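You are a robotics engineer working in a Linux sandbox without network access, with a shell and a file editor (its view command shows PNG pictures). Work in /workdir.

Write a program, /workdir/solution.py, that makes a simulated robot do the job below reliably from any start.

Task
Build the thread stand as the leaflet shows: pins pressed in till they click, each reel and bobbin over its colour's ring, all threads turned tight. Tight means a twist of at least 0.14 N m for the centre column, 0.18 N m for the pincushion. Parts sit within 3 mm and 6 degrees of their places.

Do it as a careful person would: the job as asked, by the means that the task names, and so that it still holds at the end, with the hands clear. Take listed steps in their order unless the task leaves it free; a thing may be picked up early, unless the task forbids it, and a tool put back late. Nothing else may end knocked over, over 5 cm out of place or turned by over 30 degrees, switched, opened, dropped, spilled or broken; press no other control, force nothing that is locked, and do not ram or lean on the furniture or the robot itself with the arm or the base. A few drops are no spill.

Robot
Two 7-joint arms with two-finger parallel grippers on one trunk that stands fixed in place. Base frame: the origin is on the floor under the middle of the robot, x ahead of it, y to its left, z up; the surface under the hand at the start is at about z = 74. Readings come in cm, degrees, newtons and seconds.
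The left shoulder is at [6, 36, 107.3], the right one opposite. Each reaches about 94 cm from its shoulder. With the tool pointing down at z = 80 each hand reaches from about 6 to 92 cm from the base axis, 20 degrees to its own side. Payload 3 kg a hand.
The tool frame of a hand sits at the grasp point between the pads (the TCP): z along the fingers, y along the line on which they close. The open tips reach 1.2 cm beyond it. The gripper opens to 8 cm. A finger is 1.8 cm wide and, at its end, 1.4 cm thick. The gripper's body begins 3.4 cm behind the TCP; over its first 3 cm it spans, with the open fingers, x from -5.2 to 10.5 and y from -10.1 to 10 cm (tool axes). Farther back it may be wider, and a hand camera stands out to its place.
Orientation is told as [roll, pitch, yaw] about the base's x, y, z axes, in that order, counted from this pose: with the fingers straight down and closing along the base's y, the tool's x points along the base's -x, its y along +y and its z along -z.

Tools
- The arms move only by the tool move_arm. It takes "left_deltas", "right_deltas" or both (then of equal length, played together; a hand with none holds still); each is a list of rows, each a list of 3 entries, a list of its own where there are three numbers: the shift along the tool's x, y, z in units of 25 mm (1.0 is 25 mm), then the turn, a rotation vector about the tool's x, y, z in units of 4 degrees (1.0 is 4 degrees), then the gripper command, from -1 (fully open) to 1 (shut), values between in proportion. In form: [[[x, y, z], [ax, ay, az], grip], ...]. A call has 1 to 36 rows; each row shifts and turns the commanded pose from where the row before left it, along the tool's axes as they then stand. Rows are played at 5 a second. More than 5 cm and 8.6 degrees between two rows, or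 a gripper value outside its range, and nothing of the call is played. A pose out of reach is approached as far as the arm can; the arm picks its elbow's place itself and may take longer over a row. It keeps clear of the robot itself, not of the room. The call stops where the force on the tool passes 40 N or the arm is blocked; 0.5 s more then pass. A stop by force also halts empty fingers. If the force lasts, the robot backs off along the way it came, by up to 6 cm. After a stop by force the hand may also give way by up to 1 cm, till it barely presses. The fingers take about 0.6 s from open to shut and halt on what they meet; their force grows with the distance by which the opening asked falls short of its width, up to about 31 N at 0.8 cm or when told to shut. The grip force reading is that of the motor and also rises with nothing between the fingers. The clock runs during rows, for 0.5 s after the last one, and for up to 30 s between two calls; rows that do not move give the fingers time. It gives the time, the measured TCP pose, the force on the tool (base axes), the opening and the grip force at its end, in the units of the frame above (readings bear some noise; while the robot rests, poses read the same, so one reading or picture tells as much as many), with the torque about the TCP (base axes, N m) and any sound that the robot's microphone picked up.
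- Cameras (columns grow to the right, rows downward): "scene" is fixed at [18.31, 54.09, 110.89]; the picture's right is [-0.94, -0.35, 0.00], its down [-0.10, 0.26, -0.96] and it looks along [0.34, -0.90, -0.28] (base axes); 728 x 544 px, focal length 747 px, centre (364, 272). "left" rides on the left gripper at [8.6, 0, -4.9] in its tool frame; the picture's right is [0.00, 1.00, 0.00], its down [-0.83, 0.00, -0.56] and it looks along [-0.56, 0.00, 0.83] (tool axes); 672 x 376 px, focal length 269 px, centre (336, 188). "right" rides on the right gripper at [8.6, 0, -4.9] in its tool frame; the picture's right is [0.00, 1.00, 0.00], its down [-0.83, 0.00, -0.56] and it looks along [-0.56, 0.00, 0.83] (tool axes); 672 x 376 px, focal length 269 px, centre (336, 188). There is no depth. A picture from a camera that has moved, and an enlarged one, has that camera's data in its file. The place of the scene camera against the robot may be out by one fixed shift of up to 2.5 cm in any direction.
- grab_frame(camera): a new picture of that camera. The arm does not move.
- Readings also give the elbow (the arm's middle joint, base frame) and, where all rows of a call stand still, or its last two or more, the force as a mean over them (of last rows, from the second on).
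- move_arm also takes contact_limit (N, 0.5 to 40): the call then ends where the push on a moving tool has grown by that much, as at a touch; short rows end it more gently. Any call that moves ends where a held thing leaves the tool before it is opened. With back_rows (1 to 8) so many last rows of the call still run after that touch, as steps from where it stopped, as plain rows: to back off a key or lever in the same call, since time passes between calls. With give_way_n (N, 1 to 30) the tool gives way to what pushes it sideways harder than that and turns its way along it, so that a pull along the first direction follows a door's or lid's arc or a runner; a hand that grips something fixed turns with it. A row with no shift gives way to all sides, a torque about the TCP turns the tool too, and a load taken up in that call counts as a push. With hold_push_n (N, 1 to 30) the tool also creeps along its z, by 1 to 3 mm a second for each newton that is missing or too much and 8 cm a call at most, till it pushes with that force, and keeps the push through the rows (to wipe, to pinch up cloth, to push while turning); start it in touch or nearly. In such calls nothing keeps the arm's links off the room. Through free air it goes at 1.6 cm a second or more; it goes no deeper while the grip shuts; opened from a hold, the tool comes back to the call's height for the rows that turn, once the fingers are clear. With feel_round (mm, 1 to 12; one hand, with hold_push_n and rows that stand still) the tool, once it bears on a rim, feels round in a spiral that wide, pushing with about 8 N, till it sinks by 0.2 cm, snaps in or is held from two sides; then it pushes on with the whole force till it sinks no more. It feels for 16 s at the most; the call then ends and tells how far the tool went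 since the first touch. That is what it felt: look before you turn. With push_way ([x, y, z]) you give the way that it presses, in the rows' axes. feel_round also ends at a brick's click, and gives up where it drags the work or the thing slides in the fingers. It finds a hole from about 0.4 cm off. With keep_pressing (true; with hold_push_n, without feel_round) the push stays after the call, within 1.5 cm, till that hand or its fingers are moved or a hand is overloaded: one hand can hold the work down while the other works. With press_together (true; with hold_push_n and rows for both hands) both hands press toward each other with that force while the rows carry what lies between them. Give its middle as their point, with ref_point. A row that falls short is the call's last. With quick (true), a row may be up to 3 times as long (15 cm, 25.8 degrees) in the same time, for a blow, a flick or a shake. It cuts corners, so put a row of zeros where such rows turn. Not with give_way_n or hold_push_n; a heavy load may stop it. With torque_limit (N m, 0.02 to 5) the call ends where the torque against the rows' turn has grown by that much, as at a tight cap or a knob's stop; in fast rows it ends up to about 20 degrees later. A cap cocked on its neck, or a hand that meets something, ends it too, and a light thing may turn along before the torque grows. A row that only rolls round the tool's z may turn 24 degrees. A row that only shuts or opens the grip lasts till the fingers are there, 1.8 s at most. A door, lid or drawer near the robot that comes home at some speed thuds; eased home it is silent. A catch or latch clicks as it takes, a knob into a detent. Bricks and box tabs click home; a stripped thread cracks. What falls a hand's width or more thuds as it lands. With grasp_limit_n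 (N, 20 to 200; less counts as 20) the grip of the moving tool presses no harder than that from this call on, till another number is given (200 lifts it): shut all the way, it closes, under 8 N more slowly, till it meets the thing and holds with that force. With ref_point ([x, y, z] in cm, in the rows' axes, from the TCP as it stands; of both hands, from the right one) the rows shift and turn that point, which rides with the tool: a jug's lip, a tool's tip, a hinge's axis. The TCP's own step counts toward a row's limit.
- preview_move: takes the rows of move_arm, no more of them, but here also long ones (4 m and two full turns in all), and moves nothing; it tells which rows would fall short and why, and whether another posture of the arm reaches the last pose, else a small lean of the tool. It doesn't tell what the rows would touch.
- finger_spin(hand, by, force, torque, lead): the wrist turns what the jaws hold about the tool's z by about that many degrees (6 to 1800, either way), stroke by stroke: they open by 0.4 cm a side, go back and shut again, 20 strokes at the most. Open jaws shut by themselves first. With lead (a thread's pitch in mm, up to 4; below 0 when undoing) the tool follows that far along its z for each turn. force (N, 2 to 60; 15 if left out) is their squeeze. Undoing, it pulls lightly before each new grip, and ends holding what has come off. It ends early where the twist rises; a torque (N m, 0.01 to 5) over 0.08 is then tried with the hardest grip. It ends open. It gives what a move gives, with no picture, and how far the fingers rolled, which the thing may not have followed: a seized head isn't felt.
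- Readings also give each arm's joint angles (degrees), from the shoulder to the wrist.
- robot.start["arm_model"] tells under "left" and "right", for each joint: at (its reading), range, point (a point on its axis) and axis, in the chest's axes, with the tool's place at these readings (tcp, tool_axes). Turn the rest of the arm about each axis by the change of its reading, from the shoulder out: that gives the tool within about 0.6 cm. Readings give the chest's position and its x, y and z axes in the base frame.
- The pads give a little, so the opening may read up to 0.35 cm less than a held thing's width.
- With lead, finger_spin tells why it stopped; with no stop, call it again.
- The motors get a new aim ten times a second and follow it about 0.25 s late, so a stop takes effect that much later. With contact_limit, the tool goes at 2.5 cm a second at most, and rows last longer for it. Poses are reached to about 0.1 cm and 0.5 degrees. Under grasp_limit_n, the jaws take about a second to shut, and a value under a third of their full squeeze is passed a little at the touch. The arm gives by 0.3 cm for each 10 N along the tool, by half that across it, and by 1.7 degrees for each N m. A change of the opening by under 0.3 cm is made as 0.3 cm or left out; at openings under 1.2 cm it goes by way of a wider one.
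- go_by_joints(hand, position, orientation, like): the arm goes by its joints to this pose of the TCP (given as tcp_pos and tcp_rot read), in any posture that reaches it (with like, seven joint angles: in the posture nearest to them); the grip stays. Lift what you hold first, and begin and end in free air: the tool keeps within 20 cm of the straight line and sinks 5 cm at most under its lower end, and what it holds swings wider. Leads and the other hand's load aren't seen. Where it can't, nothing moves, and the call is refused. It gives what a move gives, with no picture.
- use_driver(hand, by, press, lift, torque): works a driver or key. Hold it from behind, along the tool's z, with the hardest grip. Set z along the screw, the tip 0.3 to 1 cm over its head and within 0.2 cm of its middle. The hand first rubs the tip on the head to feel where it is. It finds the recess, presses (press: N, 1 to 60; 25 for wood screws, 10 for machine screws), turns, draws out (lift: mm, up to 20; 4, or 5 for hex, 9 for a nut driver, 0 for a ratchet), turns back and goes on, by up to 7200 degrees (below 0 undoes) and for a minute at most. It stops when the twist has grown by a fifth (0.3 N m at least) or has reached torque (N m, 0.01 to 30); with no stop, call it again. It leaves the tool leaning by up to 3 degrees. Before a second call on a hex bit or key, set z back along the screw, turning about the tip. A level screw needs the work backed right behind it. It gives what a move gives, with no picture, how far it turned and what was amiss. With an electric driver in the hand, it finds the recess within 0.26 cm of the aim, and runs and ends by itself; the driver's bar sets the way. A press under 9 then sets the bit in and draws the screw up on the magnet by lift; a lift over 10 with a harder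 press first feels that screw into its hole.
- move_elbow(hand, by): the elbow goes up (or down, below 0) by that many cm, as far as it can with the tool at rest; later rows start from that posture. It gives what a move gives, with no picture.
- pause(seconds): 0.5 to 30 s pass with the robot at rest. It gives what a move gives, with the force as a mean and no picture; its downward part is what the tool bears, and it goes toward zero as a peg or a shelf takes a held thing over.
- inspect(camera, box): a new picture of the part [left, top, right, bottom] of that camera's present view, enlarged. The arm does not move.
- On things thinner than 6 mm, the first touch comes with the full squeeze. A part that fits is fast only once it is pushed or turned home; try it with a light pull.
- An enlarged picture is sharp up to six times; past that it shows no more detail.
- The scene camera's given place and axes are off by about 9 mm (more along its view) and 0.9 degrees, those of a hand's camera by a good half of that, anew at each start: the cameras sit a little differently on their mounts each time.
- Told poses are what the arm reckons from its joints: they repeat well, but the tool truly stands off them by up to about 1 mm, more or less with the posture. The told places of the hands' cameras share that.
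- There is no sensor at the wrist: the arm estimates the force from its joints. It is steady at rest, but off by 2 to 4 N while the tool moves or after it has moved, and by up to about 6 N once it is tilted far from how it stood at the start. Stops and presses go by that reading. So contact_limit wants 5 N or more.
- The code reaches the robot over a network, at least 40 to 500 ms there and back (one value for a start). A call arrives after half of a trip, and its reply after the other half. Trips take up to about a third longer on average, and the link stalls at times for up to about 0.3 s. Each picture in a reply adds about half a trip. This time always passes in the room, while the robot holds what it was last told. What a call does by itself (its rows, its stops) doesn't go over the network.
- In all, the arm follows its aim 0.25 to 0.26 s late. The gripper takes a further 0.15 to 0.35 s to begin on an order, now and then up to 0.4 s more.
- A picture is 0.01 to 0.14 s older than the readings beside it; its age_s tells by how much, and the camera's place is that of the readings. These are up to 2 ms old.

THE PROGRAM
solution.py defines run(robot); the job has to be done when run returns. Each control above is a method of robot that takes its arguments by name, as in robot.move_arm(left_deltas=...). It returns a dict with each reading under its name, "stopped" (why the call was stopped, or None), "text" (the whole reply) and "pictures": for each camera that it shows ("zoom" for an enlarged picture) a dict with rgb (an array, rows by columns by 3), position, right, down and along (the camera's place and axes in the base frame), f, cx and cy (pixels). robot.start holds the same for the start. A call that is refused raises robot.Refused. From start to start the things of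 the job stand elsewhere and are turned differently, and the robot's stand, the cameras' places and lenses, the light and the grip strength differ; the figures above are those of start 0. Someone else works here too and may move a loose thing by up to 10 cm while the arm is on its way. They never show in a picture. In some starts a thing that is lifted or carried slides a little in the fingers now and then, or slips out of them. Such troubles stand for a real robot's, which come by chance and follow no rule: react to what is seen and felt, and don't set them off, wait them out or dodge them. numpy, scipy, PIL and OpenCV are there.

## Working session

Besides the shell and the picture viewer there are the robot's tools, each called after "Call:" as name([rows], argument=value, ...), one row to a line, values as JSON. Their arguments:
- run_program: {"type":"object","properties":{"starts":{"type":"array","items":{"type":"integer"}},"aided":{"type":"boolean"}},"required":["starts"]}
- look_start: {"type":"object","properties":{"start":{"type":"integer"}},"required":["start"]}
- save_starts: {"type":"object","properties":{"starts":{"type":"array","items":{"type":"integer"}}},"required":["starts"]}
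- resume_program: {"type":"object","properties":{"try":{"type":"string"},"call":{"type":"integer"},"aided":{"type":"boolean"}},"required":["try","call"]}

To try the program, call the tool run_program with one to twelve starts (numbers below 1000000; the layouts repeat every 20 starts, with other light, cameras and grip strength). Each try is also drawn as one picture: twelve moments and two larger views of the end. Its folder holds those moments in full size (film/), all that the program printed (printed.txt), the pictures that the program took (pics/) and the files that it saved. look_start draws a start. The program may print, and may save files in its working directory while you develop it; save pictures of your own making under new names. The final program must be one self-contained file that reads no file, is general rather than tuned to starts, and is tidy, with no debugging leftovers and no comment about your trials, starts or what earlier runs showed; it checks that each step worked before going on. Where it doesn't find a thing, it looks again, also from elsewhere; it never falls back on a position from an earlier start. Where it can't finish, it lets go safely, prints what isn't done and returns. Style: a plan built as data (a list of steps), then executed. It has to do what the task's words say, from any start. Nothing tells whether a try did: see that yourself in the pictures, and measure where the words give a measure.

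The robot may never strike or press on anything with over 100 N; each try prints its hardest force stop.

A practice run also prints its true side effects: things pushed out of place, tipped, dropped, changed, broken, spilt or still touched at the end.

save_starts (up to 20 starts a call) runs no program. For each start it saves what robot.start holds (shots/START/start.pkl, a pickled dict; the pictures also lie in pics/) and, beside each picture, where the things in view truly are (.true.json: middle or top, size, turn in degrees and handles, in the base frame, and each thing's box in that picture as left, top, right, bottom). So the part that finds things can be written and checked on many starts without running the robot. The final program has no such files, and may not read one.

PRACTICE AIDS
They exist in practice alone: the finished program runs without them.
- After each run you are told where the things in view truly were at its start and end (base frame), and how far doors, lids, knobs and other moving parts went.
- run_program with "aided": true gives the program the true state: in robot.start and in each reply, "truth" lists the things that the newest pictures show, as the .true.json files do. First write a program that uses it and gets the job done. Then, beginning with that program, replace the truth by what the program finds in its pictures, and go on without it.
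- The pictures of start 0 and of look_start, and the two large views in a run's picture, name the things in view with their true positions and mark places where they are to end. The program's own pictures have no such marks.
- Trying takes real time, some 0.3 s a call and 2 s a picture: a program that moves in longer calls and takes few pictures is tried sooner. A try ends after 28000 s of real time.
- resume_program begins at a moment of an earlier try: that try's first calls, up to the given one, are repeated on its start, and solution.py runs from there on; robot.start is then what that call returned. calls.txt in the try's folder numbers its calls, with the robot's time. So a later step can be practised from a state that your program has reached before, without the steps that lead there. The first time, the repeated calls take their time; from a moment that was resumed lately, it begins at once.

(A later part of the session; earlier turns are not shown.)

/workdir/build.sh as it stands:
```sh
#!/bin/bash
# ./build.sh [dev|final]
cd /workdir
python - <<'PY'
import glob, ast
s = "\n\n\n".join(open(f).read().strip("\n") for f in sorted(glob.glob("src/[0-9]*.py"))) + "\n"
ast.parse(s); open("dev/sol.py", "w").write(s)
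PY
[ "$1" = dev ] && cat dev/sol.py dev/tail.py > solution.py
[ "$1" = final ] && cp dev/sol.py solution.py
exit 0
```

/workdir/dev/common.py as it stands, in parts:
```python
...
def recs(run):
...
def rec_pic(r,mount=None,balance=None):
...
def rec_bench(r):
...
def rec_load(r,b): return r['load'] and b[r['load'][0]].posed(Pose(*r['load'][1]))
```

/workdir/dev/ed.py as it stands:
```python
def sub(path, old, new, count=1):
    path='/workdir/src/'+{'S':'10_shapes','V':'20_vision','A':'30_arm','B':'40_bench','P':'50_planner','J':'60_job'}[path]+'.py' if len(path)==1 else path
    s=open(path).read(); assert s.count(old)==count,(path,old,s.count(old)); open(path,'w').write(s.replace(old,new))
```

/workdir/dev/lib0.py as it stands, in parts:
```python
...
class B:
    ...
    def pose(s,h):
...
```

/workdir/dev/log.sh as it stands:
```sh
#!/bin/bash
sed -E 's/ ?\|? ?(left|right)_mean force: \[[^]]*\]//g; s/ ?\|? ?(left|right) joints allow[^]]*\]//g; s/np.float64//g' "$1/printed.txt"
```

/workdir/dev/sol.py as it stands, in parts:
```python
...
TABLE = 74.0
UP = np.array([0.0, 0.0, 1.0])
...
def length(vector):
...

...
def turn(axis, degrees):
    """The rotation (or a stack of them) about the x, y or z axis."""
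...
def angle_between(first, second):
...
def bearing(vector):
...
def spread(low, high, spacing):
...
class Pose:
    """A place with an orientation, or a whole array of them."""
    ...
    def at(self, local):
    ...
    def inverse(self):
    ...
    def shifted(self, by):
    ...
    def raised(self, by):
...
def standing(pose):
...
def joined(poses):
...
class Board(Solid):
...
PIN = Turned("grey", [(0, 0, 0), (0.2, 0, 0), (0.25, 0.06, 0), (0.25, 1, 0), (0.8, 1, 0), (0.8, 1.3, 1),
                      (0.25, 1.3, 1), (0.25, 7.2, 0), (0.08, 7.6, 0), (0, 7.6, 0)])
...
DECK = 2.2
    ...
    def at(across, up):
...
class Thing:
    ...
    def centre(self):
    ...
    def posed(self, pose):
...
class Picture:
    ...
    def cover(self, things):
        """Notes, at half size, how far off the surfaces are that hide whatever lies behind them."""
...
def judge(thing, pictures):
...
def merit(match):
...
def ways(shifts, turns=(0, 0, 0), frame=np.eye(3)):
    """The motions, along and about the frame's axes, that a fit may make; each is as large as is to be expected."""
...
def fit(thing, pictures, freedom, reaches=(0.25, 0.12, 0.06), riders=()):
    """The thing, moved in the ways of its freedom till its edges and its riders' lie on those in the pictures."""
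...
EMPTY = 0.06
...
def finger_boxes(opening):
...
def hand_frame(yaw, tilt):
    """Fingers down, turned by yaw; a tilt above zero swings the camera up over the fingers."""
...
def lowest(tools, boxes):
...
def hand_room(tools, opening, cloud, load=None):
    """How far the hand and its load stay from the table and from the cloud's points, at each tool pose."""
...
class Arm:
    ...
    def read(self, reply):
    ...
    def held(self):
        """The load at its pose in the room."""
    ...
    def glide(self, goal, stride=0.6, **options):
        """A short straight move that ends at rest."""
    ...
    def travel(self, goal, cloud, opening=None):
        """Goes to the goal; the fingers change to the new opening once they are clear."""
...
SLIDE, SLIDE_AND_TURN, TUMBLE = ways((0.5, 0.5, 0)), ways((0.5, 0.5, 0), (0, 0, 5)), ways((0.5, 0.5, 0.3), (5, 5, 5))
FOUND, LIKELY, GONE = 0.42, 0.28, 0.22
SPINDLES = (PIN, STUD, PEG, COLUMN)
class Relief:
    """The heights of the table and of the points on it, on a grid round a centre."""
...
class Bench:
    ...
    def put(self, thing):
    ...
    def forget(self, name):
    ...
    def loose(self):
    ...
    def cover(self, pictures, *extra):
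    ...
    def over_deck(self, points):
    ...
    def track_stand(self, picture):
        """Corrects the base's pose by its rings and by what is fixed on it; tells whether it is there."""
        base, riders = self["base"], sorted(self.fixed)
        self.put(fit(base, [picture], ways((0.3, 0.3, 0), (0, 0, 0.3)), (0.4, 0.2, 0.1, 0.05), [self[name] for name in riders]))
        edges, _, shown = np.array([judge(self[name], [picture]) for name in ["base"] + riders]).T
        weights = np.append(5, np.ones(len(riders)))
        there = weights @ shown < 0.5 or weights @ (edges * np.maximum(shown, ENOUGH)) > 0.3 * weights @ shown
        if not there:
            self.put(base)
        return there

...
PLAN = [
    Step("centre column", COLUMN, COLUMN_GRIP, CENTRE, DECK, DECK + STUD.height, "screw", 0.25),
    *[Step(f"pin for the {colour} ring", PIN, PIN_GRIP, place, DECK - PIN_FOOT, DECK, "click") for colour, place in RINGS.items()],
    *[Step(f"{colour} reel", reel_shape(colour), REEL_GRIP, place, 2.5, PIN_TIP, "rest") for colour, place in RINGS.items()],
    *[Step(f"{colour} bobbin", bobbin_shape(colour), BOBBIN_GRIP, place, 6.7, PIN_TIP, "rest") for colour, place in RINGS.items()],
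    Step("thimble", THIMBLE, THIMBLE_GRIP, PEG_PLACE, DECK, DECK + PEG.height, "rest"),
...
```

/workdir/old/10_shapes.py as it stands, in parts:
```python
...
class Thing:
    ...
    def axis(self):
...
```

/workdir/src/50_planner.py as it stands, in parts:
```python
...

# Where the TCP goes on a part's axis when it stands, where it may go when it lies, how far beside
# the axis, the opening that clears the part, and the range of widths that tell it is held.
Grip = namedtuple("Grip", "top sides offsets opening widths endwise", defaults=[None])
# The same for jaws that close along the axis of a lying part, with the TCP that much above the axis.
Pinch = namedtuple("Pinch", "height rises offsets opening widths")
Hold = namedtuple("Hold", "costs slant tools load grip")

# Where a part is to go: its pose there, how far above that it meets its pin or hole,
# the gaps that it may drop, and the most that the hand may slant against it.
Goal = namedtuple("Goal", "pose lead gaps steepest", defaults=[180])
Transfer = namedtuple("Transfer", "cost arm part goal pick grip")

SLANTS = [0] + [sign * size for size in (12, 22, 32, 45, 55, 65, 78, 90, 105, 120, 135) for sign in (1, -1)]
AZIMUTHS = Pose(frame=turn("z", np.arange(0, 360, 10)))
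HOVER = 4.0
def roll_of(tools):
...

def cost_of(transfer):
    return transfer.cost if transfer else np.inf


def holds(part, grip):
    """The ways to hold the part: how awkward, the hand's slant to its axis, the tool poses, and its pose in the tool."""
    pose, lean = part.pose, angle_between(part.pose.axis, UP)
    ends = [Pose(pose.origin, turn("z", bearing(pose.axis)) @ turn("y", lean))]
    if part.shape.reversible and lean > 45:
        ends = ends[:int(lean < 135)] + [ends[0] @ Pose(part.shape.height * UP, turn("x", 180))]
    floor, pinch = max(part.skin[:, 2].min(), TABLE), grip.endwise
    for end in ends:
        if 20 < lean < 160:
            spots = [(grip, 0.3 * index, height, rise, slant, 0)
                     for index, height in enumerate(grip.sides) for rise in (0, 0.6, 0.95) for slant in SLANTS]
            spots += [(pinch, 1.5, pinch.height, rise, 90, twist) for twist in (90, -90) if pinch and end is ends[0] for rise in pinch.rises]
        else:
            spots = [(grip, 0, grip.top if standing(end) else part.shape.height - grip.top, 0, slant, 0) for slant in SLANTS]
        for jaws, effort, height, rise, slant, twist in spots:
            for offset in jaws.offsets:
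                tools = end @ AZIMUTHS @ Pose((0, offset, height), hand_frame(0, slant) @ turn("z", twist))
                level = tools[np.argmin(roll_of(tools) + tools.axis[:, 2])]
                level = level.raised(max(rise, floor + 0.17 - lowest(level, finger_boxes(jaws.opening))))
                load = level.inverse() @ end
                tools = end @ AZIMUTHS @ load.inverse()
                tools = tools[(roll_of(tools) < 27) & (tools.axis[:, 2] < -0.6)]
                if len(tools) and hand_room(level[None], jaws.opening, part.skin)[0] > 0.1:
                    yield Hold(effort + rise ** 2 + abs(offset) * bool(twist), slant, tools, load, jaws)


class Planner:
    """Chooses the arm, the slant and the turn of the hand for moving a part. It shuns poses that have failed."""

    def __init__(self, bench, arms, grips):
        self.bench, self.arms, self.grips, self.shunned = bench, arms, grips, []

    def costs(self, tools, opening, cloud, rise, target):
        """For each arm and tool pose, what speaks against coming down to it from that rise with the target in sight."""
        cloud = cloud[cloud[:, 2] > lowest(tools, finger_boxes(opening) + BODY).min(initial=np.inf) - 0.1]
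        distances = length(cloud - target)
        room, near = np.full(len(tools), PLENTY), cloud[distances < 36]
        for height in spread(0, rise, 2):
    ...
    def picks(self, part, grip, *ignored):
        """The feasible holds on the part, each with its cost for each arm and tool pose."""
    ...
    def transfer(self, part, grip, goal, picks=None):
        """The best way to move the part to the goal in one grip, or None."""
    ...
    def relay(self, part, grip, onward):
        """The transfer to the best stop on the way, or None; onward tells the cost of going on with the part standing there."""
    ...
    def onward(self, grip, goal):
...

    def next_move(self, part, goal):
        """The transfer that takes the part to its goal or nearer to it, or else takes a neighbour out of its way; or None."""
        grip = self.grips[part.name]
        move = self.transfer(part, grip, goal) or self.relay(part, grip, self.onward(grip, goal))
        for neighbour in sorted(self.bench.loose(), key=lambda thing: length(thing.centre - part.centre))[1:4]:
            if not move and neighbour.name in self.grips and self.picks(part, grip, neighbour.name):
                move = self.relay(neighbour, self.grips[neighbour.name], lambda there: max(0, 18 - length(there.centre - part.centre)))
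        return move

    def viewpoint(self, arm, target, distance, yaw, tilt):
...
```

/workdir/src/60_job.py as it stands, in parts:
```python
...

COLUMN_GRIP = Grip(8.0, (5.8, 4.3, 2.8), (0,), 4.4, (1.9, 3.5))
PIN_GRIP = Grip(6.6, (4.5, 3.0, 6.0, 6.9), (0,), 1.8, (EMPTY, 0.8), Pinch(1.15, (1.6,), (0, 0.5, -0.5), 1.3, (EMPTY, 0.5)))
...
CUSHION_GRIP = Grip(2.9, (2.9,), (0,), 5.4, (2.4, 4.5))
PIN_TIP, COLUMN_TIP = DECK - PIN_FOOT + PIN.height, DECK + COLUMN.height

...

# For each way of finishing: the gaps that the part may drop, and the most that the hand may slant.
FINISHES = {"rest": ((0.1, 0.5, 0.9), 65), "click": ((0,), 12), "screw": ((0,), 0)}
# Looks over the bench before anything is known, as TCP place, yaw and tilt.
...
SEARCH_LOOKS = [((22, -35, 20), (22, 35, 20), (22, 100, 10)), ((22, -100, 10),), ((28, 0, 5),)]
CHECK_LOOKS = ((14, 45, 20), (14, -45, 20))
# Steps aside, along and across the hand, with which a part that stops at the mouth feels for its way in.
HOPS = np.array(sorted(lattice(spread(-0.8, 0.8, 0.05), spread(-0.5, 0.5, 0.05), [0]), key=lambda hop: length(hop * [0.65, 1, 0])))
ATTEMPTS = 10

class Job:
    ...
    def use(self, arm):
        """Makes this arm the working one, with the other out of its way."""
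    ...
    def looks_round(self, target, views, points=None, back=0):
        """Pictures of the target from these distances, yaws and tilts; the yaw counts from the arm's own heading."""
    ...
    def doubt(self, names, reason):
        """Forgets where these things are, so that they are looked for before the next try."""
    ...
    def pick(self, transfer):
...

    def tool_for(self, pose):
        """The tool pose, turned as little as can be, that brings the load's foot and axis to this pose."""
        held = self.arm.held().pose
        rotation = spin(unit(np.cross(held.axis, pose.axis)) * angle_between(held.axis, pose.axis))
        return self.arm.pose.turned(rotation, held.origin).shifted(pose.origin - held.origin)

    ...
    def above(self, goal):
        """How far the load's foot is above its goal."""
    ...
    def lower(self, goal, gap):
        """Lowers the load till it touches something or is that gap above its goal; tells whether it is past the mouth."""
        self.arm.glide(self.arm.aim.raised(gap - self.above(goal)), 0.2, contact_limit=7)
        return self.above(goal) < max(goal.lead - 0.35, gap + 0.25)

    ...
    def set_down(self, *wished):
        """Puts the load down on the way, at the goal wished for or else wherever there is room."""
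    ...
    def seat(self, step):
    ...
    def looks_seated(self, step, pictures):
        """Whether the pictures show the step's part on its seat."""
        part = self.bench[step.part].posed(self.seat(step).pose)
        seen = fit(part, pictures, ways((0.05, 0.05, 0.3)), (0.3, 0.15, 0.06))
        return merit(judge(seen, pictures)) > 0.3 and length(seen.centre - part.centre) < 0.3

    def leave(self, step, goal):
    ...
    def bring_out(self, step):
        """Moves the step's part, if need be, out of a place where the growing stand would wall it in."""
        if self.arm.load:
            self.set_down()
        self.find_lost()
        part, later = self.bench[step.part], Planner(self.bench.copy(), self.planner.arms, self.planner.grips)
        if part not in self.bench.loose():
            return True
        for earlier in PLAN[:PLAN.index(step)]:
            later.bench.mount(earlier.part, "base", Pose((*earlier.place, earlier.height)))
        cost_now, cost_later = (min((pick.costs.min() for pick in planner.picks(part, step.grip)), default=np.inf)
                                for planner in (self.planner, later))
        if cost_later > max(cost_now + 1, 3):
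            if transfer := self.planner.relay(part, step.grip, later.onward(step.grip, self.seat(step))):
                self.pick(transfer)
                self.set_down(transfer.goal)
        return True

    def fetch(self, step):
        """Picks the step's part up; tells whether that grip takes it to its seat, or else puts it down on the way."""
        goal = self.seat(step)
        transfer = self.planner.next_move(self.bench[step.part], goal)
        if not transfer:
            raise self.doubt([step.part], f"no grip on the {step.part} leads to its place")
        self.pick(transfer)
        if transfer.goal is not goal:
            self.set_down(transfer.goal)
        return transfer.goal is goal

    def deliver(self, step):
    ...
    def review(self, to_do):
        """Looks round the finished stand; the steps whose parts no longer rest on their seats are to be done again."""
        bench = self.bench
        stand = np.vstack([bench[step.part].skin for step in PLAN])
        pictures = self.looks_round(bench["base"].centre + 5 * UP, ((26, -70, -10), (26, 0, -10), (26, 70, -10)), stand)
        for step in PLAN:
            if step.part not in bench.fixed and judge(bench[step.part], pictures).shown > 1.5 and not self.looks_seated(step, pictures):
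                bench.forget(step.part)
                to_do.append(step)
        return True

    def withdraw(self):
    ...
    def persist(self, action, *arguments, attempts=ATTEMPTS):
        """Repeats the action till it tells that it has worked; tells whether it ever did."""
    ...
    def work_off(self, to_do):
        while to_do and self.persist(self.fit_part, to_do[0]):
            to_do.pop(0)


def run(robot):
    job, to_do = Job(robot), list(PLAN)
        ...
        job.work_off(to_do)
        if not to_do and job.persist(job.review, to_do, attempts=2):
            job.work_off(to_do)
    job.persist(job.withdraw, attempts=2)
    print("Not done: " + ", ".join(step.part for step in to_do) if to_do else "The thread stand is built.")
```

View /workdir/pics/a.png

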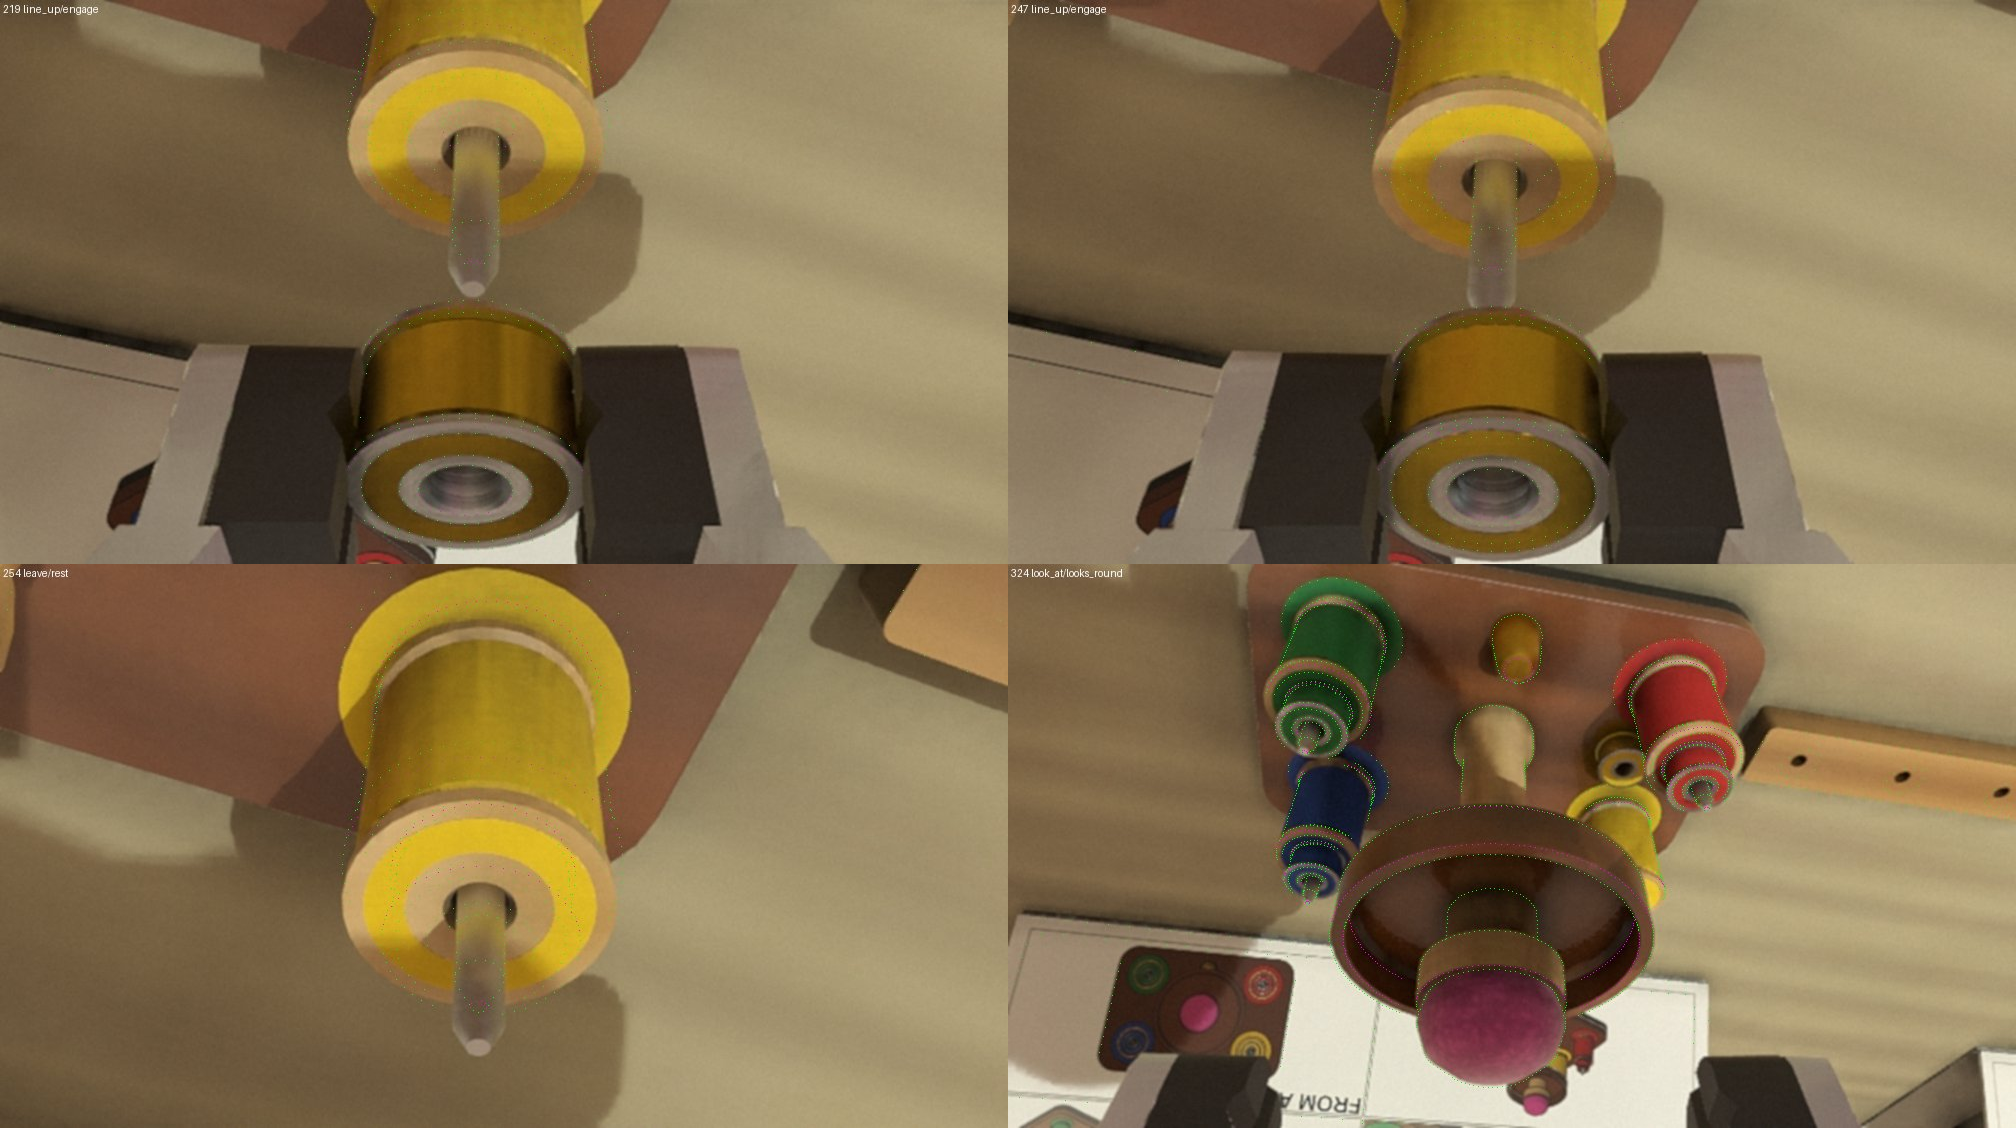

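```bash
cd /workdir && grep -h "pick centre column held" runs/0{15,19,22,23}*/printed.txt | awk '{print}' | python -c "
import sys,re,numpy as np
for l in sys.stdin:
    v=np.array(re.findall(r'-?\d+\.\d+',l)[:6],float); o,a=v[:3],v[3:]
    if abs(a[2])<0.99: t=-o@a; print(round(t,1),round(np.linalg.norm(o+t*a),2),round(np.degrees(np.arccos(-a[2]))),end=' | ')
"; echo; cd dev; cat > t50.py <<'E'
# seat checks: present vs absent, and stand tracking
from common import *
np.set_printoptions(precision=2,suppress=True,linewidth=220)
def score(b,step,pics):
    part=b[step.part].posed(b['base'].pose@Pose((*step.place,step.height)))
    seen=fit(part,pics,ways((0.05,0.05,0.3)),(0.3,0.15,0.06)); m=judge(seen,pics)
    return '%s m%.2f e%.2f c%.2f s%.1f d%.2f'%(step.part[:1]+step.part.split()[-1][:3],merit(m),*m,length(seen.centre-part.centre))
for run in sys.argv[1:]:
    R=recs(run); print(run)
    for n,r in R.items():
        if not r['tag'].startswith('leave'): continue
        b=rec_bench(r); p=rec_pic(r); b.cover([p])
        step=min((s for s in PLAN if s.finish=='rest' and s.part not in b.riders and b[s.part].pose is not None),key=lambda s:length(b[s.part].pose.origin-b['base'].pose.at((*s.place,s.height))))
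        out=score(b,step,[p])
        if 'reel' in step.part:
            bob=[s for s in PLAN if s.part==step.part.replace('reel','bobbin')][0]; out+='   ABSENT '+score(b,bob,[p])
        print(' ',n,out)
E
python t50.py 023_start48 023_start50 023_start51
```

```text
5.8 0.58 46 | 5.8 0.66 45 | 5.9 0.09 45 | 5.8 0.63 90 | 5.8 0.09 65 | 5.8 0.55 45 | 5.8 0.69 65 | 5.9 0.06 45 | 5.8 0.11 45 | 5.8 0.6 45 | 5.8 0.57 45 | 5.8 0.64 45 | 5.9 0.68 90 | 5.9 0.2 45 | 5.8 0.59 45 | 5.8 0.57 90 | 5.8 0.66 65 | 5.8 0.62 45 | 5.8 0.6 46 | 5.7 0.97 65 | 5.8 0.91 65 | 5.8 0.6 45 | 5.8 0.57 65 | 
023_start48
  144 gree m0.84 e0.89 c0.92 s0.9 d0.12   ABSENT gbob m-0.00 e-0.01 c0.14 s0.8 d0.02
  158 bree m0.81 e0.86 c0.92 s0.9 d0.10   ABSENT bbob m0.03 e0.07 c0.14 s0.8 d0.04
  170 yree m0.87 e0.90 c0.96 s0.9 d0.10   ABSENT ybob m0.02 e0.03 c0.46 s0.8 d0.10
  184 rree m0.84 e0.84 c1.00 s0.9 d0.05   ABSENT rbob m0.02 e0.04 c0.25 s0.8 d0.09
  197 gbob m0.90 e0.90 c1.00 s0.9 d0.04
  211 bbob m0.90 e0.90 c1.00 s0.8 d0.05
  254 ybob m0.37 e0.43 c0.78 s0.9 d0.13
  269 rbob m0.92 e0.92 c1.00 s0.8 d0.14
  293 tthi m0.83 e0.89 c0.91 s0.8 d0.19
  307 bdis m0.79 e0.80 c0.97 s0.8 d0.02
023_start50
  154 gree m0.81 e0.81 c1.00 s0.9 d0.07   ABSENT gbob m0.03 e0.06 c0.22 s0.9 d0.08
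  172 bree m0.82 e0.87 c0.91 s0.9 d0.09   ABSENT bbob m0.01 e0.01 c0.31 s0.8 d0.09
  185 yree m0.72 e0.79 c0.86 s0.9 d0.09   ABSENT ybob m0.02 e0.05 c0.32 s0.9 d0.08
  198 rree m0.87 e0.87 c1.00 s0.9 d0.14   ABSENT rbob m0.01 e0.01 c0.28 s0.9 d0.11
  210 gbob m0.88 e0.88 c1.00 s0.8 d0.19
  224 bbob m0.83 e0.83 c1.00 s0.8 d0.16
  239 ybob m0.81 e0.87 c0.89 s0.9 d0.10
  253 rbob m0.91 e0.91 c1.00 s0.9 d0.09
  280 tthi m0.77 e0.82 c0.91 s0.9 d0.10
  295 bdis m0.76 e0.78 c0.95 s0.8 d0.07
023_start51
  138 gree m0.91 e0.91 c1.00 s0.9 d0.09   ABSENT gbob m0.03 e0.06 c0.25 s0.8 d0.13
  154 bree m0.90 e0.90 c1.00 s0.9 d0.17   ABSENT bbob m0.01 e0.02 c0.31 s0.8 d0.12
  173 yree m0.91 e0.91 c1.00 s0.9 d0.11   ABSENT ybob m-0.03 e-0.05 c0.50 s0.8 d0.09
  185 rree m0.93 e0.93 c1.00 s0.9 d0.23   ABSENT rbob m0.02 e0.05 c0.25 s0.8 d0.18
  199 gbob m0.93 e0.93 c1.00 s0.9 d0.12
  214 bbob m0.89 e0.89 c1.00 s0.9 d0.18
  228 ybob m0.94 e0.94 c1.00 s0.9 d0.12
  243 rbob m0.93 e0.93 c1.00 s0.8 d0.22
  258 tthi m0.84 e0.92 c0.87 s0.8 d0.13
  271 bdis m0.82 e0.86 c0.93 s0.8 d0.04
```

```bash
cd /workdir && for s in 50 51; do dev/log.sh runs/023_start$s | grep -B8 -A14 "SLID" | cut -c1-170 | grep -v track_stand; echo; done | head -60; grep -H "slipped out\|left the tool" runs/01[59]*/printed.txt | grep -v move_a | cut -c1-120
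```

```text
  156 picture pick/new
   refit blue reel True [54.79 6.29 74.00] ax[0.00 -0.00 1.00] [0.87 0.92 0.99] 
  157 t534 r move_a3  [54.83 6.26 81.85] [0.0 -0.1 159.9] F[-2 0 -1] w4.38 J[23 39 19 104 -18 40 -108] 
  158 t536 r move_a9 {'contact_limit': 10} [54.78 6.29 77.90] [0.0 -0.1 159.9] F[-1 0 -1] w4.38 J[24 43 18 103 -20 37 -106] 
  159 t538 r move_a3  [54.78 6.29 77.90] [0.0 -0.1 159.9] F[-1 0 -1] w3.04 J[24 43 18 103 -20 37 -106] 
   pick blue reel held [0.02 0.00 3.90] ax[-0.00 -0.00 -1.00] (8s)
  160 t544 r move_a26  [59.54 -27.71 88.05] [0.0 -0.1 159.9] F[1 0 -1] w3.01 J[-9 17 17 129 -8 36 -145] 
  161 picture line_up/engage
   measure_load SLID [-0.22 0.01 4.42] ax[-0.00 -0.00 -1.00] [0.86 1.00 0.89] 
  162 t547 r move_a5  [59.55 -28.49 89.61] [0.0 -0.1 159.9] F[1 2 -3] w3.01 J[-10 15 18 129 -7 37 -147] 
  163 t551 r move_a20 {'contact_limit': 7} [59.62 -28.52 87.08] [0.0 -0.1 159.9] F[0 0 -1] w3.01 J[-9 18 17 129 -9 34 -146] stopped in row 16 (right hand): the force on t
  164 t553 r move_a5  [59.60 -28.54 88.23] [0.0 -0.1 159.9] F[1 1 -3] w3.01 J[-10 16 17 129 -8 36 -146] 
  165 t554 r move_a4  [59.70 -27.69 88.24] [0.0 -0.1 159.9] F[0 0 -2] w3.01 J[-9 17 18 129 -8 36 -145] 
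  166 picture line_up/engage
   measure_load [-0.04 -0.01 4.31] ax[-0.00 -0.00 -1.00] [0.86 1.00 0.91] 
  167 t557 r move_a5  [59.69 -27.65 87.50] [0.0 -0.1 159.9] F[-0 1 -1] w3.01 J[-9 18 17 129 -9 35 -145] 
  168 t559 r move_a5  [59.71 -27.68 87.47] [0.0 -0.1 159.9] F[-1 2 -1] w3.01 J[-9 18 17 129 -9 35 -145] 
  169 t566 r move_a35 {'contact_limit': 7} [59.69 -27.68 80.92] [0.0 -0.1 159.9] F[0 -0 -1] w3.01 J[-7 26 14 128 -14 27 -141] 
   lower True above 0.09 lead 6.30 gap 0.10 foot [0.05 0.02] load [-0.04 -0.01 4.31] (6s)
  170 t568 r move_a3  [59.69 -27.68 80.92] [0.0 -0.1 159.9] F[0 -0 -1] w4.41 J[-7 26 14 128 -14 27 -141] 
  171 t570 r move_a6  [59.72 -27.69 84.33] [0.0 -0.1 159.9] F[0 0 -3] w4.41 J[-8 22 16 128 -12 31 -143] 

  156 picture pick/new
   refit yellow reel True [39.42 0.48 74.00] ax[0.00 0.00 1.00] [0.91 0.92 1.00] 
  157 t574 r move_a3  [39.41 0.44 81.78] [0.0 0.2 0.2] F[0 -1 1] w4.42 J[32 20 14 138 -11 24 55] 
  158 t577 r move_a9 {'contact_limit': 10} [39.38 0.48 77.82] [0.0 0.2 0.2] F[-1 -2 -0] w4.42 J[34 26 11 136 -14 19 58] 
  159 t579 r move_a3  [39.38 0.48 77.83] [0.0 0.2 -0.2] F[-1 -2 -0] w3.08 J[35 26 11 136 -14 19 58] 
   pick yellow reel held [-0.05 0.00 3.83] ax[0.00 0.00 -1.00] (9s)
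  160 t585 r move_a25  [69.02 -30.91 87.74] [-0.2 0.2 -3.6] F[-2 0 0] w3.04 J[0 29 5 109 -4 43 10] 
  161 picture line_up/engage
   measure_load SLID [-0.38 -0.01 4.49] ax[0.00 0.00 -1.00] [0.89 1.00 0.90] 
  162 t589 r move_a6  [68.73 -30.18 89.45] [-0.2 0.2 -3.6] F[-2 0 -0] w3.04 J[1 27 5 109 -3 45 11] 
  163 t593 r move_a20 {'contact_limit': 7} [68.74 -30.13 87.12] [-0.2 0.2 -3.6] F[-1 -0 1] w3.04 J[1 29 5 109 -4 42 11] stopped in row 16 (right hand): the force on the t
  164 t595 r move_a5  [68.75 -30.12 88.25] [-0.2 0.2 -3.6] F[1 -1 -2] w3.04 J[1 28 5 109 -4 43 11] 
  165 t596 r move_a4  [68.91 -30.89 88.36] [0.3 0.4 -3.6] F[-0 0 0] w3.04 J[0 28 5 109 -3 44 10] 
  166 picture line_up/engage
   measure_load [-0.10 0.00 4.33] ax[0.00 0.00 -1.00] [0.85 1.00 0.92] 
  167 t600 r move_a5  [68.99 -30.89 87.53] [0.3 0.4 -3.6] F[-0 -0 0] w3.04 J[0 29 5 109 -3 43 10] 
  168 t601 r move_a5  [69.03 -30.97 87.55] [0.3 0.4 -3.6] F[-1 -1 -1] w3.04 J[0 29 5 108 -3 43 10] 
  169 t603 r move_a5  [69.04 -30.92 87.56] [0.3 0.4 -3.6] F[-1 -0 1] w3.04 J[0 29 5 108 -3 43 10] 
  170 t611 r move_a35 {'contact_limit': 7} [68.94 -30.85 80.94] [0.3 0.4 -3.6] F[-1 -0 -1] w3.04 J[1 36 4 108 -4 36 10] 
   lower True above 0.07 lead 6.30 gap 0.10 foot [-0.09 0.06] load [-0.10 0.00 4.33] (8s)
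  171 t612 r move_a3  [68.94 -30.85 80.94] [0.3 0.4 -3.6] F[-1 -0 -1] w4.42 J[1 36 4 108 -4 36 10] 

runs/019_start22/printed.txt:!! the pin for the red ring slipped out of the fingers
runs/019_start24/printed.txt:!! the pin for the blue ring slipped out of the fingers
runs/019_start26/printed.txt:!! the centre column slipped out of the fingers
runs/019_start27/printed.txt:!! the centre column slipped out of the fingers
runs/019_start27/printed.txt:!! the centre column slipped out of the fingers
runs/019_start27/printed.txt:!! the centre column slipped out of the fingers
runs/019_start27/printed.txt:!! the centre column slipped out of the fingers
runs/019_start28/printed.txt:!! the centre column slipped out of the fingers
runs/019_start28/printed.txt:!! the centre column slipped out of the fingers
runs/019_start28/printed.txt:!! the centre column slipped out of the fingers
runs/019_start28/printed.txt:!! the centre column slipped out of the fingers
runs/019_start28/printed.txt:!! the centre column slipped out of the fingers
runs/019_start28/printed.txt:!! the centre column slipped out of the fingers
```

```bash
cd /workdir/dev; cat > t51.py <<'E'
from common import *
for run in sys.argv[1:]:
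    R=recs(run); rs=list(R.values())[-3:]; b=rec_bench(rs[-1]); P=[rec_pic(r) for r in rs]; b.cover(P); out=[]
    for step in PLAN:
        if step.part in b.fixed: continue
        part=b[step.part]; showing=[p for p in P if judge(part,[p]).shown>0.5]
        if not showing: out.append(step.part+' hidden'); continue
        seen=fit(part,showing,ways((0.05,0.05,0.3)),(0.3,0.15,0.06)); m=judge(seen,showing)
        out.append('%s n%d m%.2f d%.2f'%(step.part[:1]+step.part.split()[-1][:3],len(showing),merit(m),length(seen.centre-part.centre)))
    print(run,' | '.join(out))
E
python t51.py 023_start48 023_start50 023_start51
```

```text
023_start48 gree n2 m0.78 d0.09 | bree n1 m0.72 d0.15 | yree n1 m0.72 d0.05 | rree n2 m0.83 d0.11 | gbob n2 m0.85 d0.06 | bbob n2 m0.82 d0.07 | ybob n1 m0.17 d0.20 | rbob n2 m0.88 d0.03 | tthi n3 m0.82 d0.12
023_start50 gree n3 m0.80 d0.16 | bree n2 m0.71 d0.13 | yree n1 m0.60 d0.15 | rree n2 m0.80 d0.12 | gbob n2 m0.83 d0.10 | bbob n2 m0.80 d0.06 | ybob n1 m0.70 d0.12 | rbob n2 m0.78 d0.17 | tthi n3 m0.79 d0.14
023_start51 gree n3 m0.81 d0.03 | bree n2 m0.81 d0.07 | yree n1 m0.74 d0.09 | rree n2 m0.84 d0.14 | gbob n3 m0.87 d0.03 | bbob n2 m0.82 d0.08 | ybob n1 m0.85 d0.13 | rbob n2 m0.87 d0.11 | tthi n3 m0.85 d0.11
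```

```bash
cd /workdir/dev && python - <<'E'
from ed import sub
sub('P','''# Where the TCP goes on a part's axis when it stands, where it may go when it lies, how far beside
# the axis, the opening that clears the part, and the range of widths that tell it is held.
Grip = namedtuple("Grip", "top sides offsets opening widths endwise", defaults=[None])
# The same for jaws that close along the axis of a lying part, with the TCP that much above the axis.
Pinch = namedtuple("Pinch", "height rises offsets opening widths")
Hold''','''# Where the TCP goes on a part's axis when it stands, where it may go when it lies, how far above and
# how far beside the axis, the opening that clears the part, and the range of widths that tell it is
# held. The endwise grip is one whose jaws close along the axis of the lying part.
Grip = namedtuple("Grip", "top sides rises offsets opening widths endwise", defaults=[None])
Hold''')
sub('P','''"cost arm part goal pick grip")''','''"cost arm part goal pick grip")
Shove = namedtuple("Shove", "cost arm part start end")''')
s=open('/workdir/src/50_planner.py').read()
a=s.index('def holds('); b=s.index('class Planner')
s=s[:a]+'''def holds(part, grip):
    """The ways to hold the part: how awkward, the hand's slant to its axis, the tool poses, and its pose in the tool."""
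    pose, lean = part.pose, angle_between(part.pose.axis, UP)
    ends = [Pose(pose.origin, turn("z", bearing(pose.axis)) @ turn("y", lean))]
    if part.shape.reversible and lean > 45:
        ends = ends[:int(lean < 135)] + [ends[0] @ Pose(part.shape.height * UP, turn("x", 180))]
    if 20 < lean < 160:
        styles = list(product(ends, [grip], enumerate(grip.sides), grip.rises, SLANTS, [0]))
        if pinch := grip.endwise:
            styles += product(ends[:1], [pinch], enumerate(pinch.sides, 5), pinch.rises, [90], [90, -90])
    else:
        height = grip.top if standing(ends[0]) else part.shape.height - grip.top
        styles = product(ends, [grip], [(0, height)], [0], SLANTS, [0])
    floor = max(part.skin[:, 2].min(), TABLE)
    for end, jaws, (rank, height), rise, slant, twist in styles:
        for offset in jaws.offsets:
            tools = end @ AZIMUTHS @ Pose((0, offset, height), hand_frame(0, slant) @ turn("z", twist))
            level = tools[np.argmin(roll_of(tools) + tools.axis[:, 2])]
            level = level.raised(max(rise, floor + 0.17 - lowest(level, finger_boxes(jaws.opening))))
            load = level.inverse() @ end
            tools = end @ AZIMUTHS @ load.inverse()
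            tools = tools[(roll_of(tools) < 27) & (tools.axis[:, 2] < -0.6)]
            if len(tools) and hand_room(level[None], jaws.opening, part.skin)[0] > 0.1:
                yield Hold(0.3 * rank + rise ** 2 + abs(offset) - abs(jaws.offsets[0]), slant, tools, load, jaws)


def pushers(part, way):
    """The poses of the shut fingers just behind the part, from which they can push it this way."""
    skin = part.skin
    for yaw, tilt, tips in product(bearing(way) + np.arange(0, 360, 90), (0, 25, -25), (TABLE + 0.3, TABLE + DECK + 0.3)):
        tool = Pose(part.centre, hand_frame(yaw, tilt))
        tools = tool.raised(tips - lowest(tool, finger_boxes(0))).shifted(-np.outer(spread(1, 9, 0.25), way))
        if skin[:, 2].min() < tips + 1 and tips < part.centre[2] + 0.8 * part.shape.radius:
            yield tools[np.flatnonzero(hand_room(tools, 0, skin) < 0.3).max(initial=0) + np.arange(2)][1:]


'''+s[b:]
open('/workdir/src/50_planner.py','w').write(s)
sub('P','''            yield tools[np.flatnonzero(hand_room(tools, 0, skin) < 0.3).max(initial=0) + np.arange(2)][1:]
''','''            yield tools[np.flatnonzero(hand_room(tools, 0, skin) < 0.3).max(initial=0) + 1:][:1]
''')
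sub('P','''    def next_move(self, part, goal):
        """The transfer that takes the part to its goal or nearer to it, or else takes a neighbour out of its way; or None."""
        grip = self.grips[part.name]
        move = self.transfer(part, grip, goal) or self.relay(part, grip, self.onward(grip, goal))
        for neighbour in sorted(self.bench.loose(), key=lambda thing: length(thing.centre - part.centre))[1:4]:
            if not move and neighbour.name in self.grips and self.picks(part, grip, neighbour.name):
                move = self.relay(neighbour, self.grips[neighbour.name], lambda there: max(0, 18 - length(there.centre - part.centre)))
        return move
''','''    def shove(self, part, grip, *ignored):
        """The push with the shut fingers that best takes the part to where it can be gripped, or None."""
        cloud, best = self.bench.cloud(part.name, *ignored), None
        relief, work_area = Relief(cloud, part.centre, 7, 0.25), cKDTree(self.bench.work_area)
        landing = relief.landing((0.8 * part.shape.skin - 0.8 * part.shape.middle) @ part.pose.frame.T)
        headings = bearing(part.pose.axis) + np.arange(0, 360, 90 if abs(part.pose.axis[2]) < 0.95 else 30)
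        for way, distance in product(turn("z", headings)[..., 0], (3, 6)):
            steps = np.outer(spread(0, distance, 0.75), way)
            heights = landing[tuple(np.round(steps[:, :2] / relief.cell + relief.count // 2).astype(int).T)]
            there = part.posed(part.pose.shifted(steps[-1]))
            inside, outside = work_area.query([part.centre[:2], there.centre[:2]])[0]
            if heights[1:].max() > part.centre[2] + 0.1 or outside > max(inside, 4) or not (starts := list(pushers(part, way))):
                continue
            starts = joined(starts)
            costs = np.max([self.costs(starts.shifted(step), 0, cloud, HOVER, part.centre) for step in steps[::2]], 0)
            if costs.min(initial=np.inf) < cost_of(best):
                arm, start = np.unravel_index(costs.argmin(), costs.shape)
                cost = costs.min() + least_cost(self.picks(there, grip, *ignored)) + distance / 3
                if cost < cost_of(best):
                    best = Shove(cost, self.arms[arm], there, starts[start], starts[start].shifted(steps[-1]))
        return best

    def moves(self, part, goal):
        """Moves that take the part to its goal or nearer to it, or else make room to grip it; the plainest first."""
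        grip = self.grips[part.name]
        neighbours = sorted((thing for thing in self.bench.loose() if thing.name in self.grips and thing is not part),
                            key=lambda thing: length(thing.centre - part.centre))[:3]

        def make_room(neighbour):
            return self.relay(neighbour, self.grips[neighbour.name], lambda there: max(0, 18 - length(there.centre - part.centre)))

        yield self.transfer(part, grip, goal)
        yield self.relay(part, grip, self.onward(grip, goal))
        yield from (make_room(neighbour) for neighbour in neighbours if self.picks(part, grip, neighbour.name))
        yield self.shove(part, grip)
        yield from (make_room(neighbour) for neighbour in neighbours if length(neighbour.centre - part.centre) < part.shape.size + 7)

    def next_move(self, part, goal):
        return next(filter(None, self.moves(part, goal)), None)
''')
sub('P','''def cost_of(transfer):
    return transfer.cost if transfer else np.inf
''','''def cost_of(move):
    return move.cost if move else np.inf


def least_cost(picks):
    return min((pick.costs.min() for pick in picks), default=np.inf)
''')
s=open('/workdir/src/60_job.py').read()
a=s.index('COLUMN_GRIP ='); b=s.index('PIN_TIP, COLUMN_TIP')
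s=s[:a]+'''COLUMN_GRIP = Grip(8.0, (5.8, 4.3, 2.8), (0, 0.6), (0,), 4.4, (1.9, 3.5))
PIN_GRIP = Grip(6.6, (4.5, 3.0, 6.0, 6.9), (0, 0.6, 0.95), (0,), 1.8, (EMPTY, 0.8),
                Grip(None, (1.15,), (1.6,), (0, 0.5, -0.5), 1.3, (EMPTY, 0.5)))
REEL_GRIP = Grip(3.8, (3.2, 2.1), (0, 0.6), (0,), 4.4, (2.6, 3.5), Grip(None, (2.1,), (0.3, 1.3), (0,), 5.4, (3.7, 4.5)))
BOBBIN_GRIP = Grip(1.4, (1.2, 0.6), (0, 0.6), (0,), 3.3, (1.6, 2.4), Grip(None, (0.6,), (0.4, 1.1), (0,), 2.3, (0.7, 1.4)))
THIMBLE_GRIP = Grip(2.4, (1.9, 1.2), (0, 0.6), (0,), 2.9, (1.0, 2.0), Grip(None, (1.1,), (0.5,), (0,), 3.3, (1.7, 2.5)))
DISH_GRIP = Grip(2.05, (2.05,), (0, 0.6), (4.6, -4.6), 2.2, (EMPTY, 0.8))
CUSHION_GRIP = Grip(2.9, (2.9,), (0, 0.6), (0,), 5.4, (2.4, 4.5))
'''+s[b:]
open('/workdir/src/60_job.py','w').write(s)
sub('J','''        cost_now, cost_later = (min((pick.costs.min() for pick in planner.picks(part, step.grip)), default=np.inf)
                                for planner in (self.planner, later))
''','''        cost_now, cost_later = (least_cost(planner.picks(part, step.grip)) for planner in (self.planner, later))
''')
sub('J','''        transfer = self.planner.next_move(self.bench[step.part], goal)
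        if not transfer:
            raise self.doubt([step.part], f"no grip on the {step.part} leads to its place")
        self.pick(transfer)
        if transfer.goal is not goal:
            self.set_down(transfer.goal)
        return transfer.goal is goal
''','''        move = self.planner.next_move(self.bench[step.part], goal)
        if not move:
            raise self.doubt([step.part], f"no grip on the {step.part} leads to its place")
        if isinstance(move, Shove):
            self.shove(move)
            return False
        self.pick(move)
        if move.goal is not goal:
            self.set_down(move.goal)
        return move.goal is goal
''')
sub('J','''    def tool_for(self, pose):''','''    def shove(self, move):
        """Pushes a part out of a tight place; it has to be looked for afterwards."""
        self.use(move.arm)
        arm, bench = self.arm, self.bench
        arm.travel(move.start.raised(HOVER), bench.cloud(), 0)
        self.planner.shunned.append(move.start)
        if not arm.glide(move.start, contact_limit=10)["stopped"]:
            arm.glide(move.end, 0.3, contact_limit=10)
            bench.put(move.part)
        arm.glide(arm.aim.raised(HOVER))
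        bench.forget(move.part.name)

    def tool_for(self, pose):''')
# seat checks
sub('J','''        """Whether the pictures show the step's part on its seat."""
        part = self.bench[step.part].posed(self.seat(step).pose)
        seen = fit(part, pictures, ways((0.05, 0.05, 0.3)), (0.3, 0.15, 0.06))
        return merit(judge(seen, pictures)) > 0.3 and length(seen.centre - part.centre) < 0.3
''','''        """Whether the pictures show the step's part on its seat."""
        part = self.bench[step.part].posed(self.seat(step).pose)
        seen = fit(part, pictures, ways((0.05, 0.05, 0.3)), (0.3, 0.15, 0.06))
        return merit(judge(seen, pictures)) > (LIKELY if step.shape is PIN else SURE) and length(seen.centre - part.centre) < 0.3
''')
sub('B','FOUND, LIKELY, GONE = 0.42, 0.28, 0.22','SURE, FOUND, LIKELY, GONE = 0.5, 0.42, 0.28, 0.22')
sub('J','''        """Looks round the finished stand; the steps whose parts no longer rest on their seats are to be done again."""
        bench = self.bench
        stand = np.vstack([bench[step.part].skin for step in PLAN])
        pictures = self.looks_round(bench["base"].centre + 5 * UP, ((26, -70, -10), (26, 0, -10), (26, 70, -10)), stand)
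        for step in PLAN:
            if step.part not in bench.fixed and judge(bench[step.part], pictures).shown > 1.5 and not self.looks_seated(step, pictures):
                bench.forget(step.part)
                to_do.append(step)
        return True
''','''        """Looks round the stand; the steps whose parts no longer rest on their seats are to be done again."""
        bench, done = self.bench, [step for step in PLAN if step not in to_do]
        pictures = self.looks_round(bench["base"].centre + 5 * UP, REVIEW_LOOKS, np.vstack([bench[step.part].skin for step in done]))
        for step in reversed(done):
            showing = [picture for picture in pictures if judge(bench[step.part], [picture]).shown > 0.5]
            if step.part not in bench.fixed and showing and not self.looks_seated(step, showing):
                print(self.doubt([step.part], f"the {step.part} is no longer on its seat"))
                to_do.insert(0, step)
        return True
''')
sub('J','''CHECK_LOOKS = ((14, 45, 20), (14, -45, 20))
''','''CHECK_LOOKS = ((14, 45, 20), (14, -45, 20))
# The stand is looked over after these steps: before the dish hides a part of it, and at the end.
REVIEW_AFTER, REVIEW_LOOKS = ("thimble", "pincushion"), ((26, -70, -10), (26, 0, -10), (26, 70, -10))
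''')
sub('J','''        while to_do and self.persist(self.fit_part, to_do[0]):
            to_do.pop(0)
''','''        """Does the steps in their order, up to the first that can't be done."""
        reviews = set(REVIEW_AFTER)
        while to_do and self.persist(self.fit_part, to_do[0]):
            if (done := to_do.pop(0).part) in reviews:
                reviews.remove(done)
                self.persist(self.review, to_do, attempts=2)
''')
sub('J','''        if not to_do and job.persist(job.review, to_do, attempts=2):
            job.work_off(to_do)
''','')
sub('J','ATTEMPTS = 10','ATTEMPTS = 16')
sub('J','''        return self.above(goal) < max(goal.lead - 0.35, gap + 0.25)''','''        return self.above(goal) < max(goal.lead - goal.bite, gap + 0.25)''')
sub('P','''# Where a part is to go: its pose there, how far above that it meets its pin or hole,
# the gaps that it may drop, and the most that the hand may slant against it.
Goal = namedtuple("Goal", "pose lead gaps steepest", defaults=[180])''','''# Where a part is to go: its pose there, how far above that it meets its pin or hole, the gaps that it
# may drop, the most that the hand may slant against it, and how far past the mouth it is surely in.
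Goal = namedtuple("Goal", "pose lead gaps steepest bite", defaults=[180, 0.35])''')
sub('J','''# For each way of finishing: the gaps that the part may drop, and the most that the hand may slant.
FINISHES = {"rest": ((0.1, 0.5, 0.9), 65), "click": ((0,), 12), "screw": ((0,), 0)}''','''# The gaps, the steepest slant and the bite of the goal, for each way of finishing.
FINISHES = {"rest": ((0.1, 0.5, 0.9), 65, 0.8), "click": ((0,), 12, 0.35), "screw": ((0,), 0, 0.35)}''')
sub('B','''        """Corrects the base's pose by its rings and by what is fixed on it; tells whether it is there."""
        base, riders = self["base"], sorted(self.fixed)
        self.put(fit(base, [picture], ways((0.3, 0.3, 0), (0, 0, 0.3)), (0.4, 0.2, 0.1, 0.05), [self[name] for name in riders]))''','''        """Corrects the base's pose by its rings and by what is on it; tells whether it is there."""
        base, riders = self["base"], [name for name, (carrier, _) in self.riders.items() if carrier == "base"]
        self.put(fit(base, [picture], ways((0.15, 0.15, 0), (0, 0, 0.3)), (0.4, 0.2, 0.1, 0.05), [self[name] for name in riders]))''')
E
cd .. && ./build.sh && cd dev && cat > t52.py <<'E'
# stand tracking: old (recorded next state) vs new, against the mean of ring-based estimates
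from common import *
np.set_printoptions(precision=2,suppress=True,linewidth=220)
for run in sys.argv[1:]:
    R=recs(run); L=[r for r in R.values() if r['tag'].startswith('line_up') and r['load']]
    ref=rec_bench(L[1])['base'].pose; out=[]
    for r in L:
        b=rec_bench(r); b.put(b['base'].posed(ref)); ld=rec_load(r,b); held=ld.posed(Pose(*r['tool'])@ld.pose)
        if not b.over_deck(held.pose.origin): continue
        p=rec_pic(r); b.cover([p],held); ok=b.track_stand(p)
        out.append('%s%s%s'%(ld.name[:1]+ld.name.split()[-1][:3],(b['base'].pose.origin-ref.origin)[:2],'' if ok else 'GONE'))
    print(run,ref.origin,' '.join(out))
E
python t52.py 023_start48 023_start50 023_start51
```

```text
023_start48 [ 65.24 -24.85  74.03] ccol[-0.04  0.03] prin[-0.02  0.05] prin[-0.03  0.04] prin[-0.03  0.03] prin[-0.02  0.02] gree[-0.03  0.02] bree[ 0.   -0.12] yree[-0.03  0.05] rree[-0.05  0.01] gbob[-0.04 -0.08] bbob[-0.01 -0.08] ybob[ 0.05 -0.  ] ybob[ 0.06 -0.02] ybob[0.1  0.02] ybob[0.18 0.09] rbob[-0.07  0.06] rbob[-0.09  0.07] tthi[ 0.02 -0.04] bdis[-0.01  0.03] ppin[-0.01  0.04]
023_start50 [ 55.95 -21.63  74.02] ccol[0.09 0.18] prin[0.04 0.19] prin[0.08 0.15] prin[0.09 0.18] prin[0.07 0.18] gree[0.09 0.14] bree[0.12 0.15] bree[0.14 0.16] yree[0.03 0.23] rree[0.09 0.18] gbob[0.01 0.09] bbob[0.2  0.09] ybob[0.02 0.11] rbob[-0.03  0.1 ] tthi[0.11 0.16] bdis[0.04 0.17] ppin[0.09 0.25]
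023_start51 [ 63.35 -35.07  74.04] ccol[-0.  -0.1] prin[-0.05 -0.11] prin[ 0.01 -0.1 ] prin[-0.02 -0.12] prin[-0.04 -0.09] gree[-0.01 -0.13] bree[ 0.  -0.1] yree[-0.02 -0.09] yree[-0.   -0.11] rree[ 0.04 -0.11] gbob[-0.02 -0.15] bbob[ 0.05 -0.21] ybob[-0.15 -0.14] rbob[-0.18  0.02] tthi[ 0.04 -0.16] bdis[ 0.02 -0.11] ppin[ 0.03 -0.12]
```

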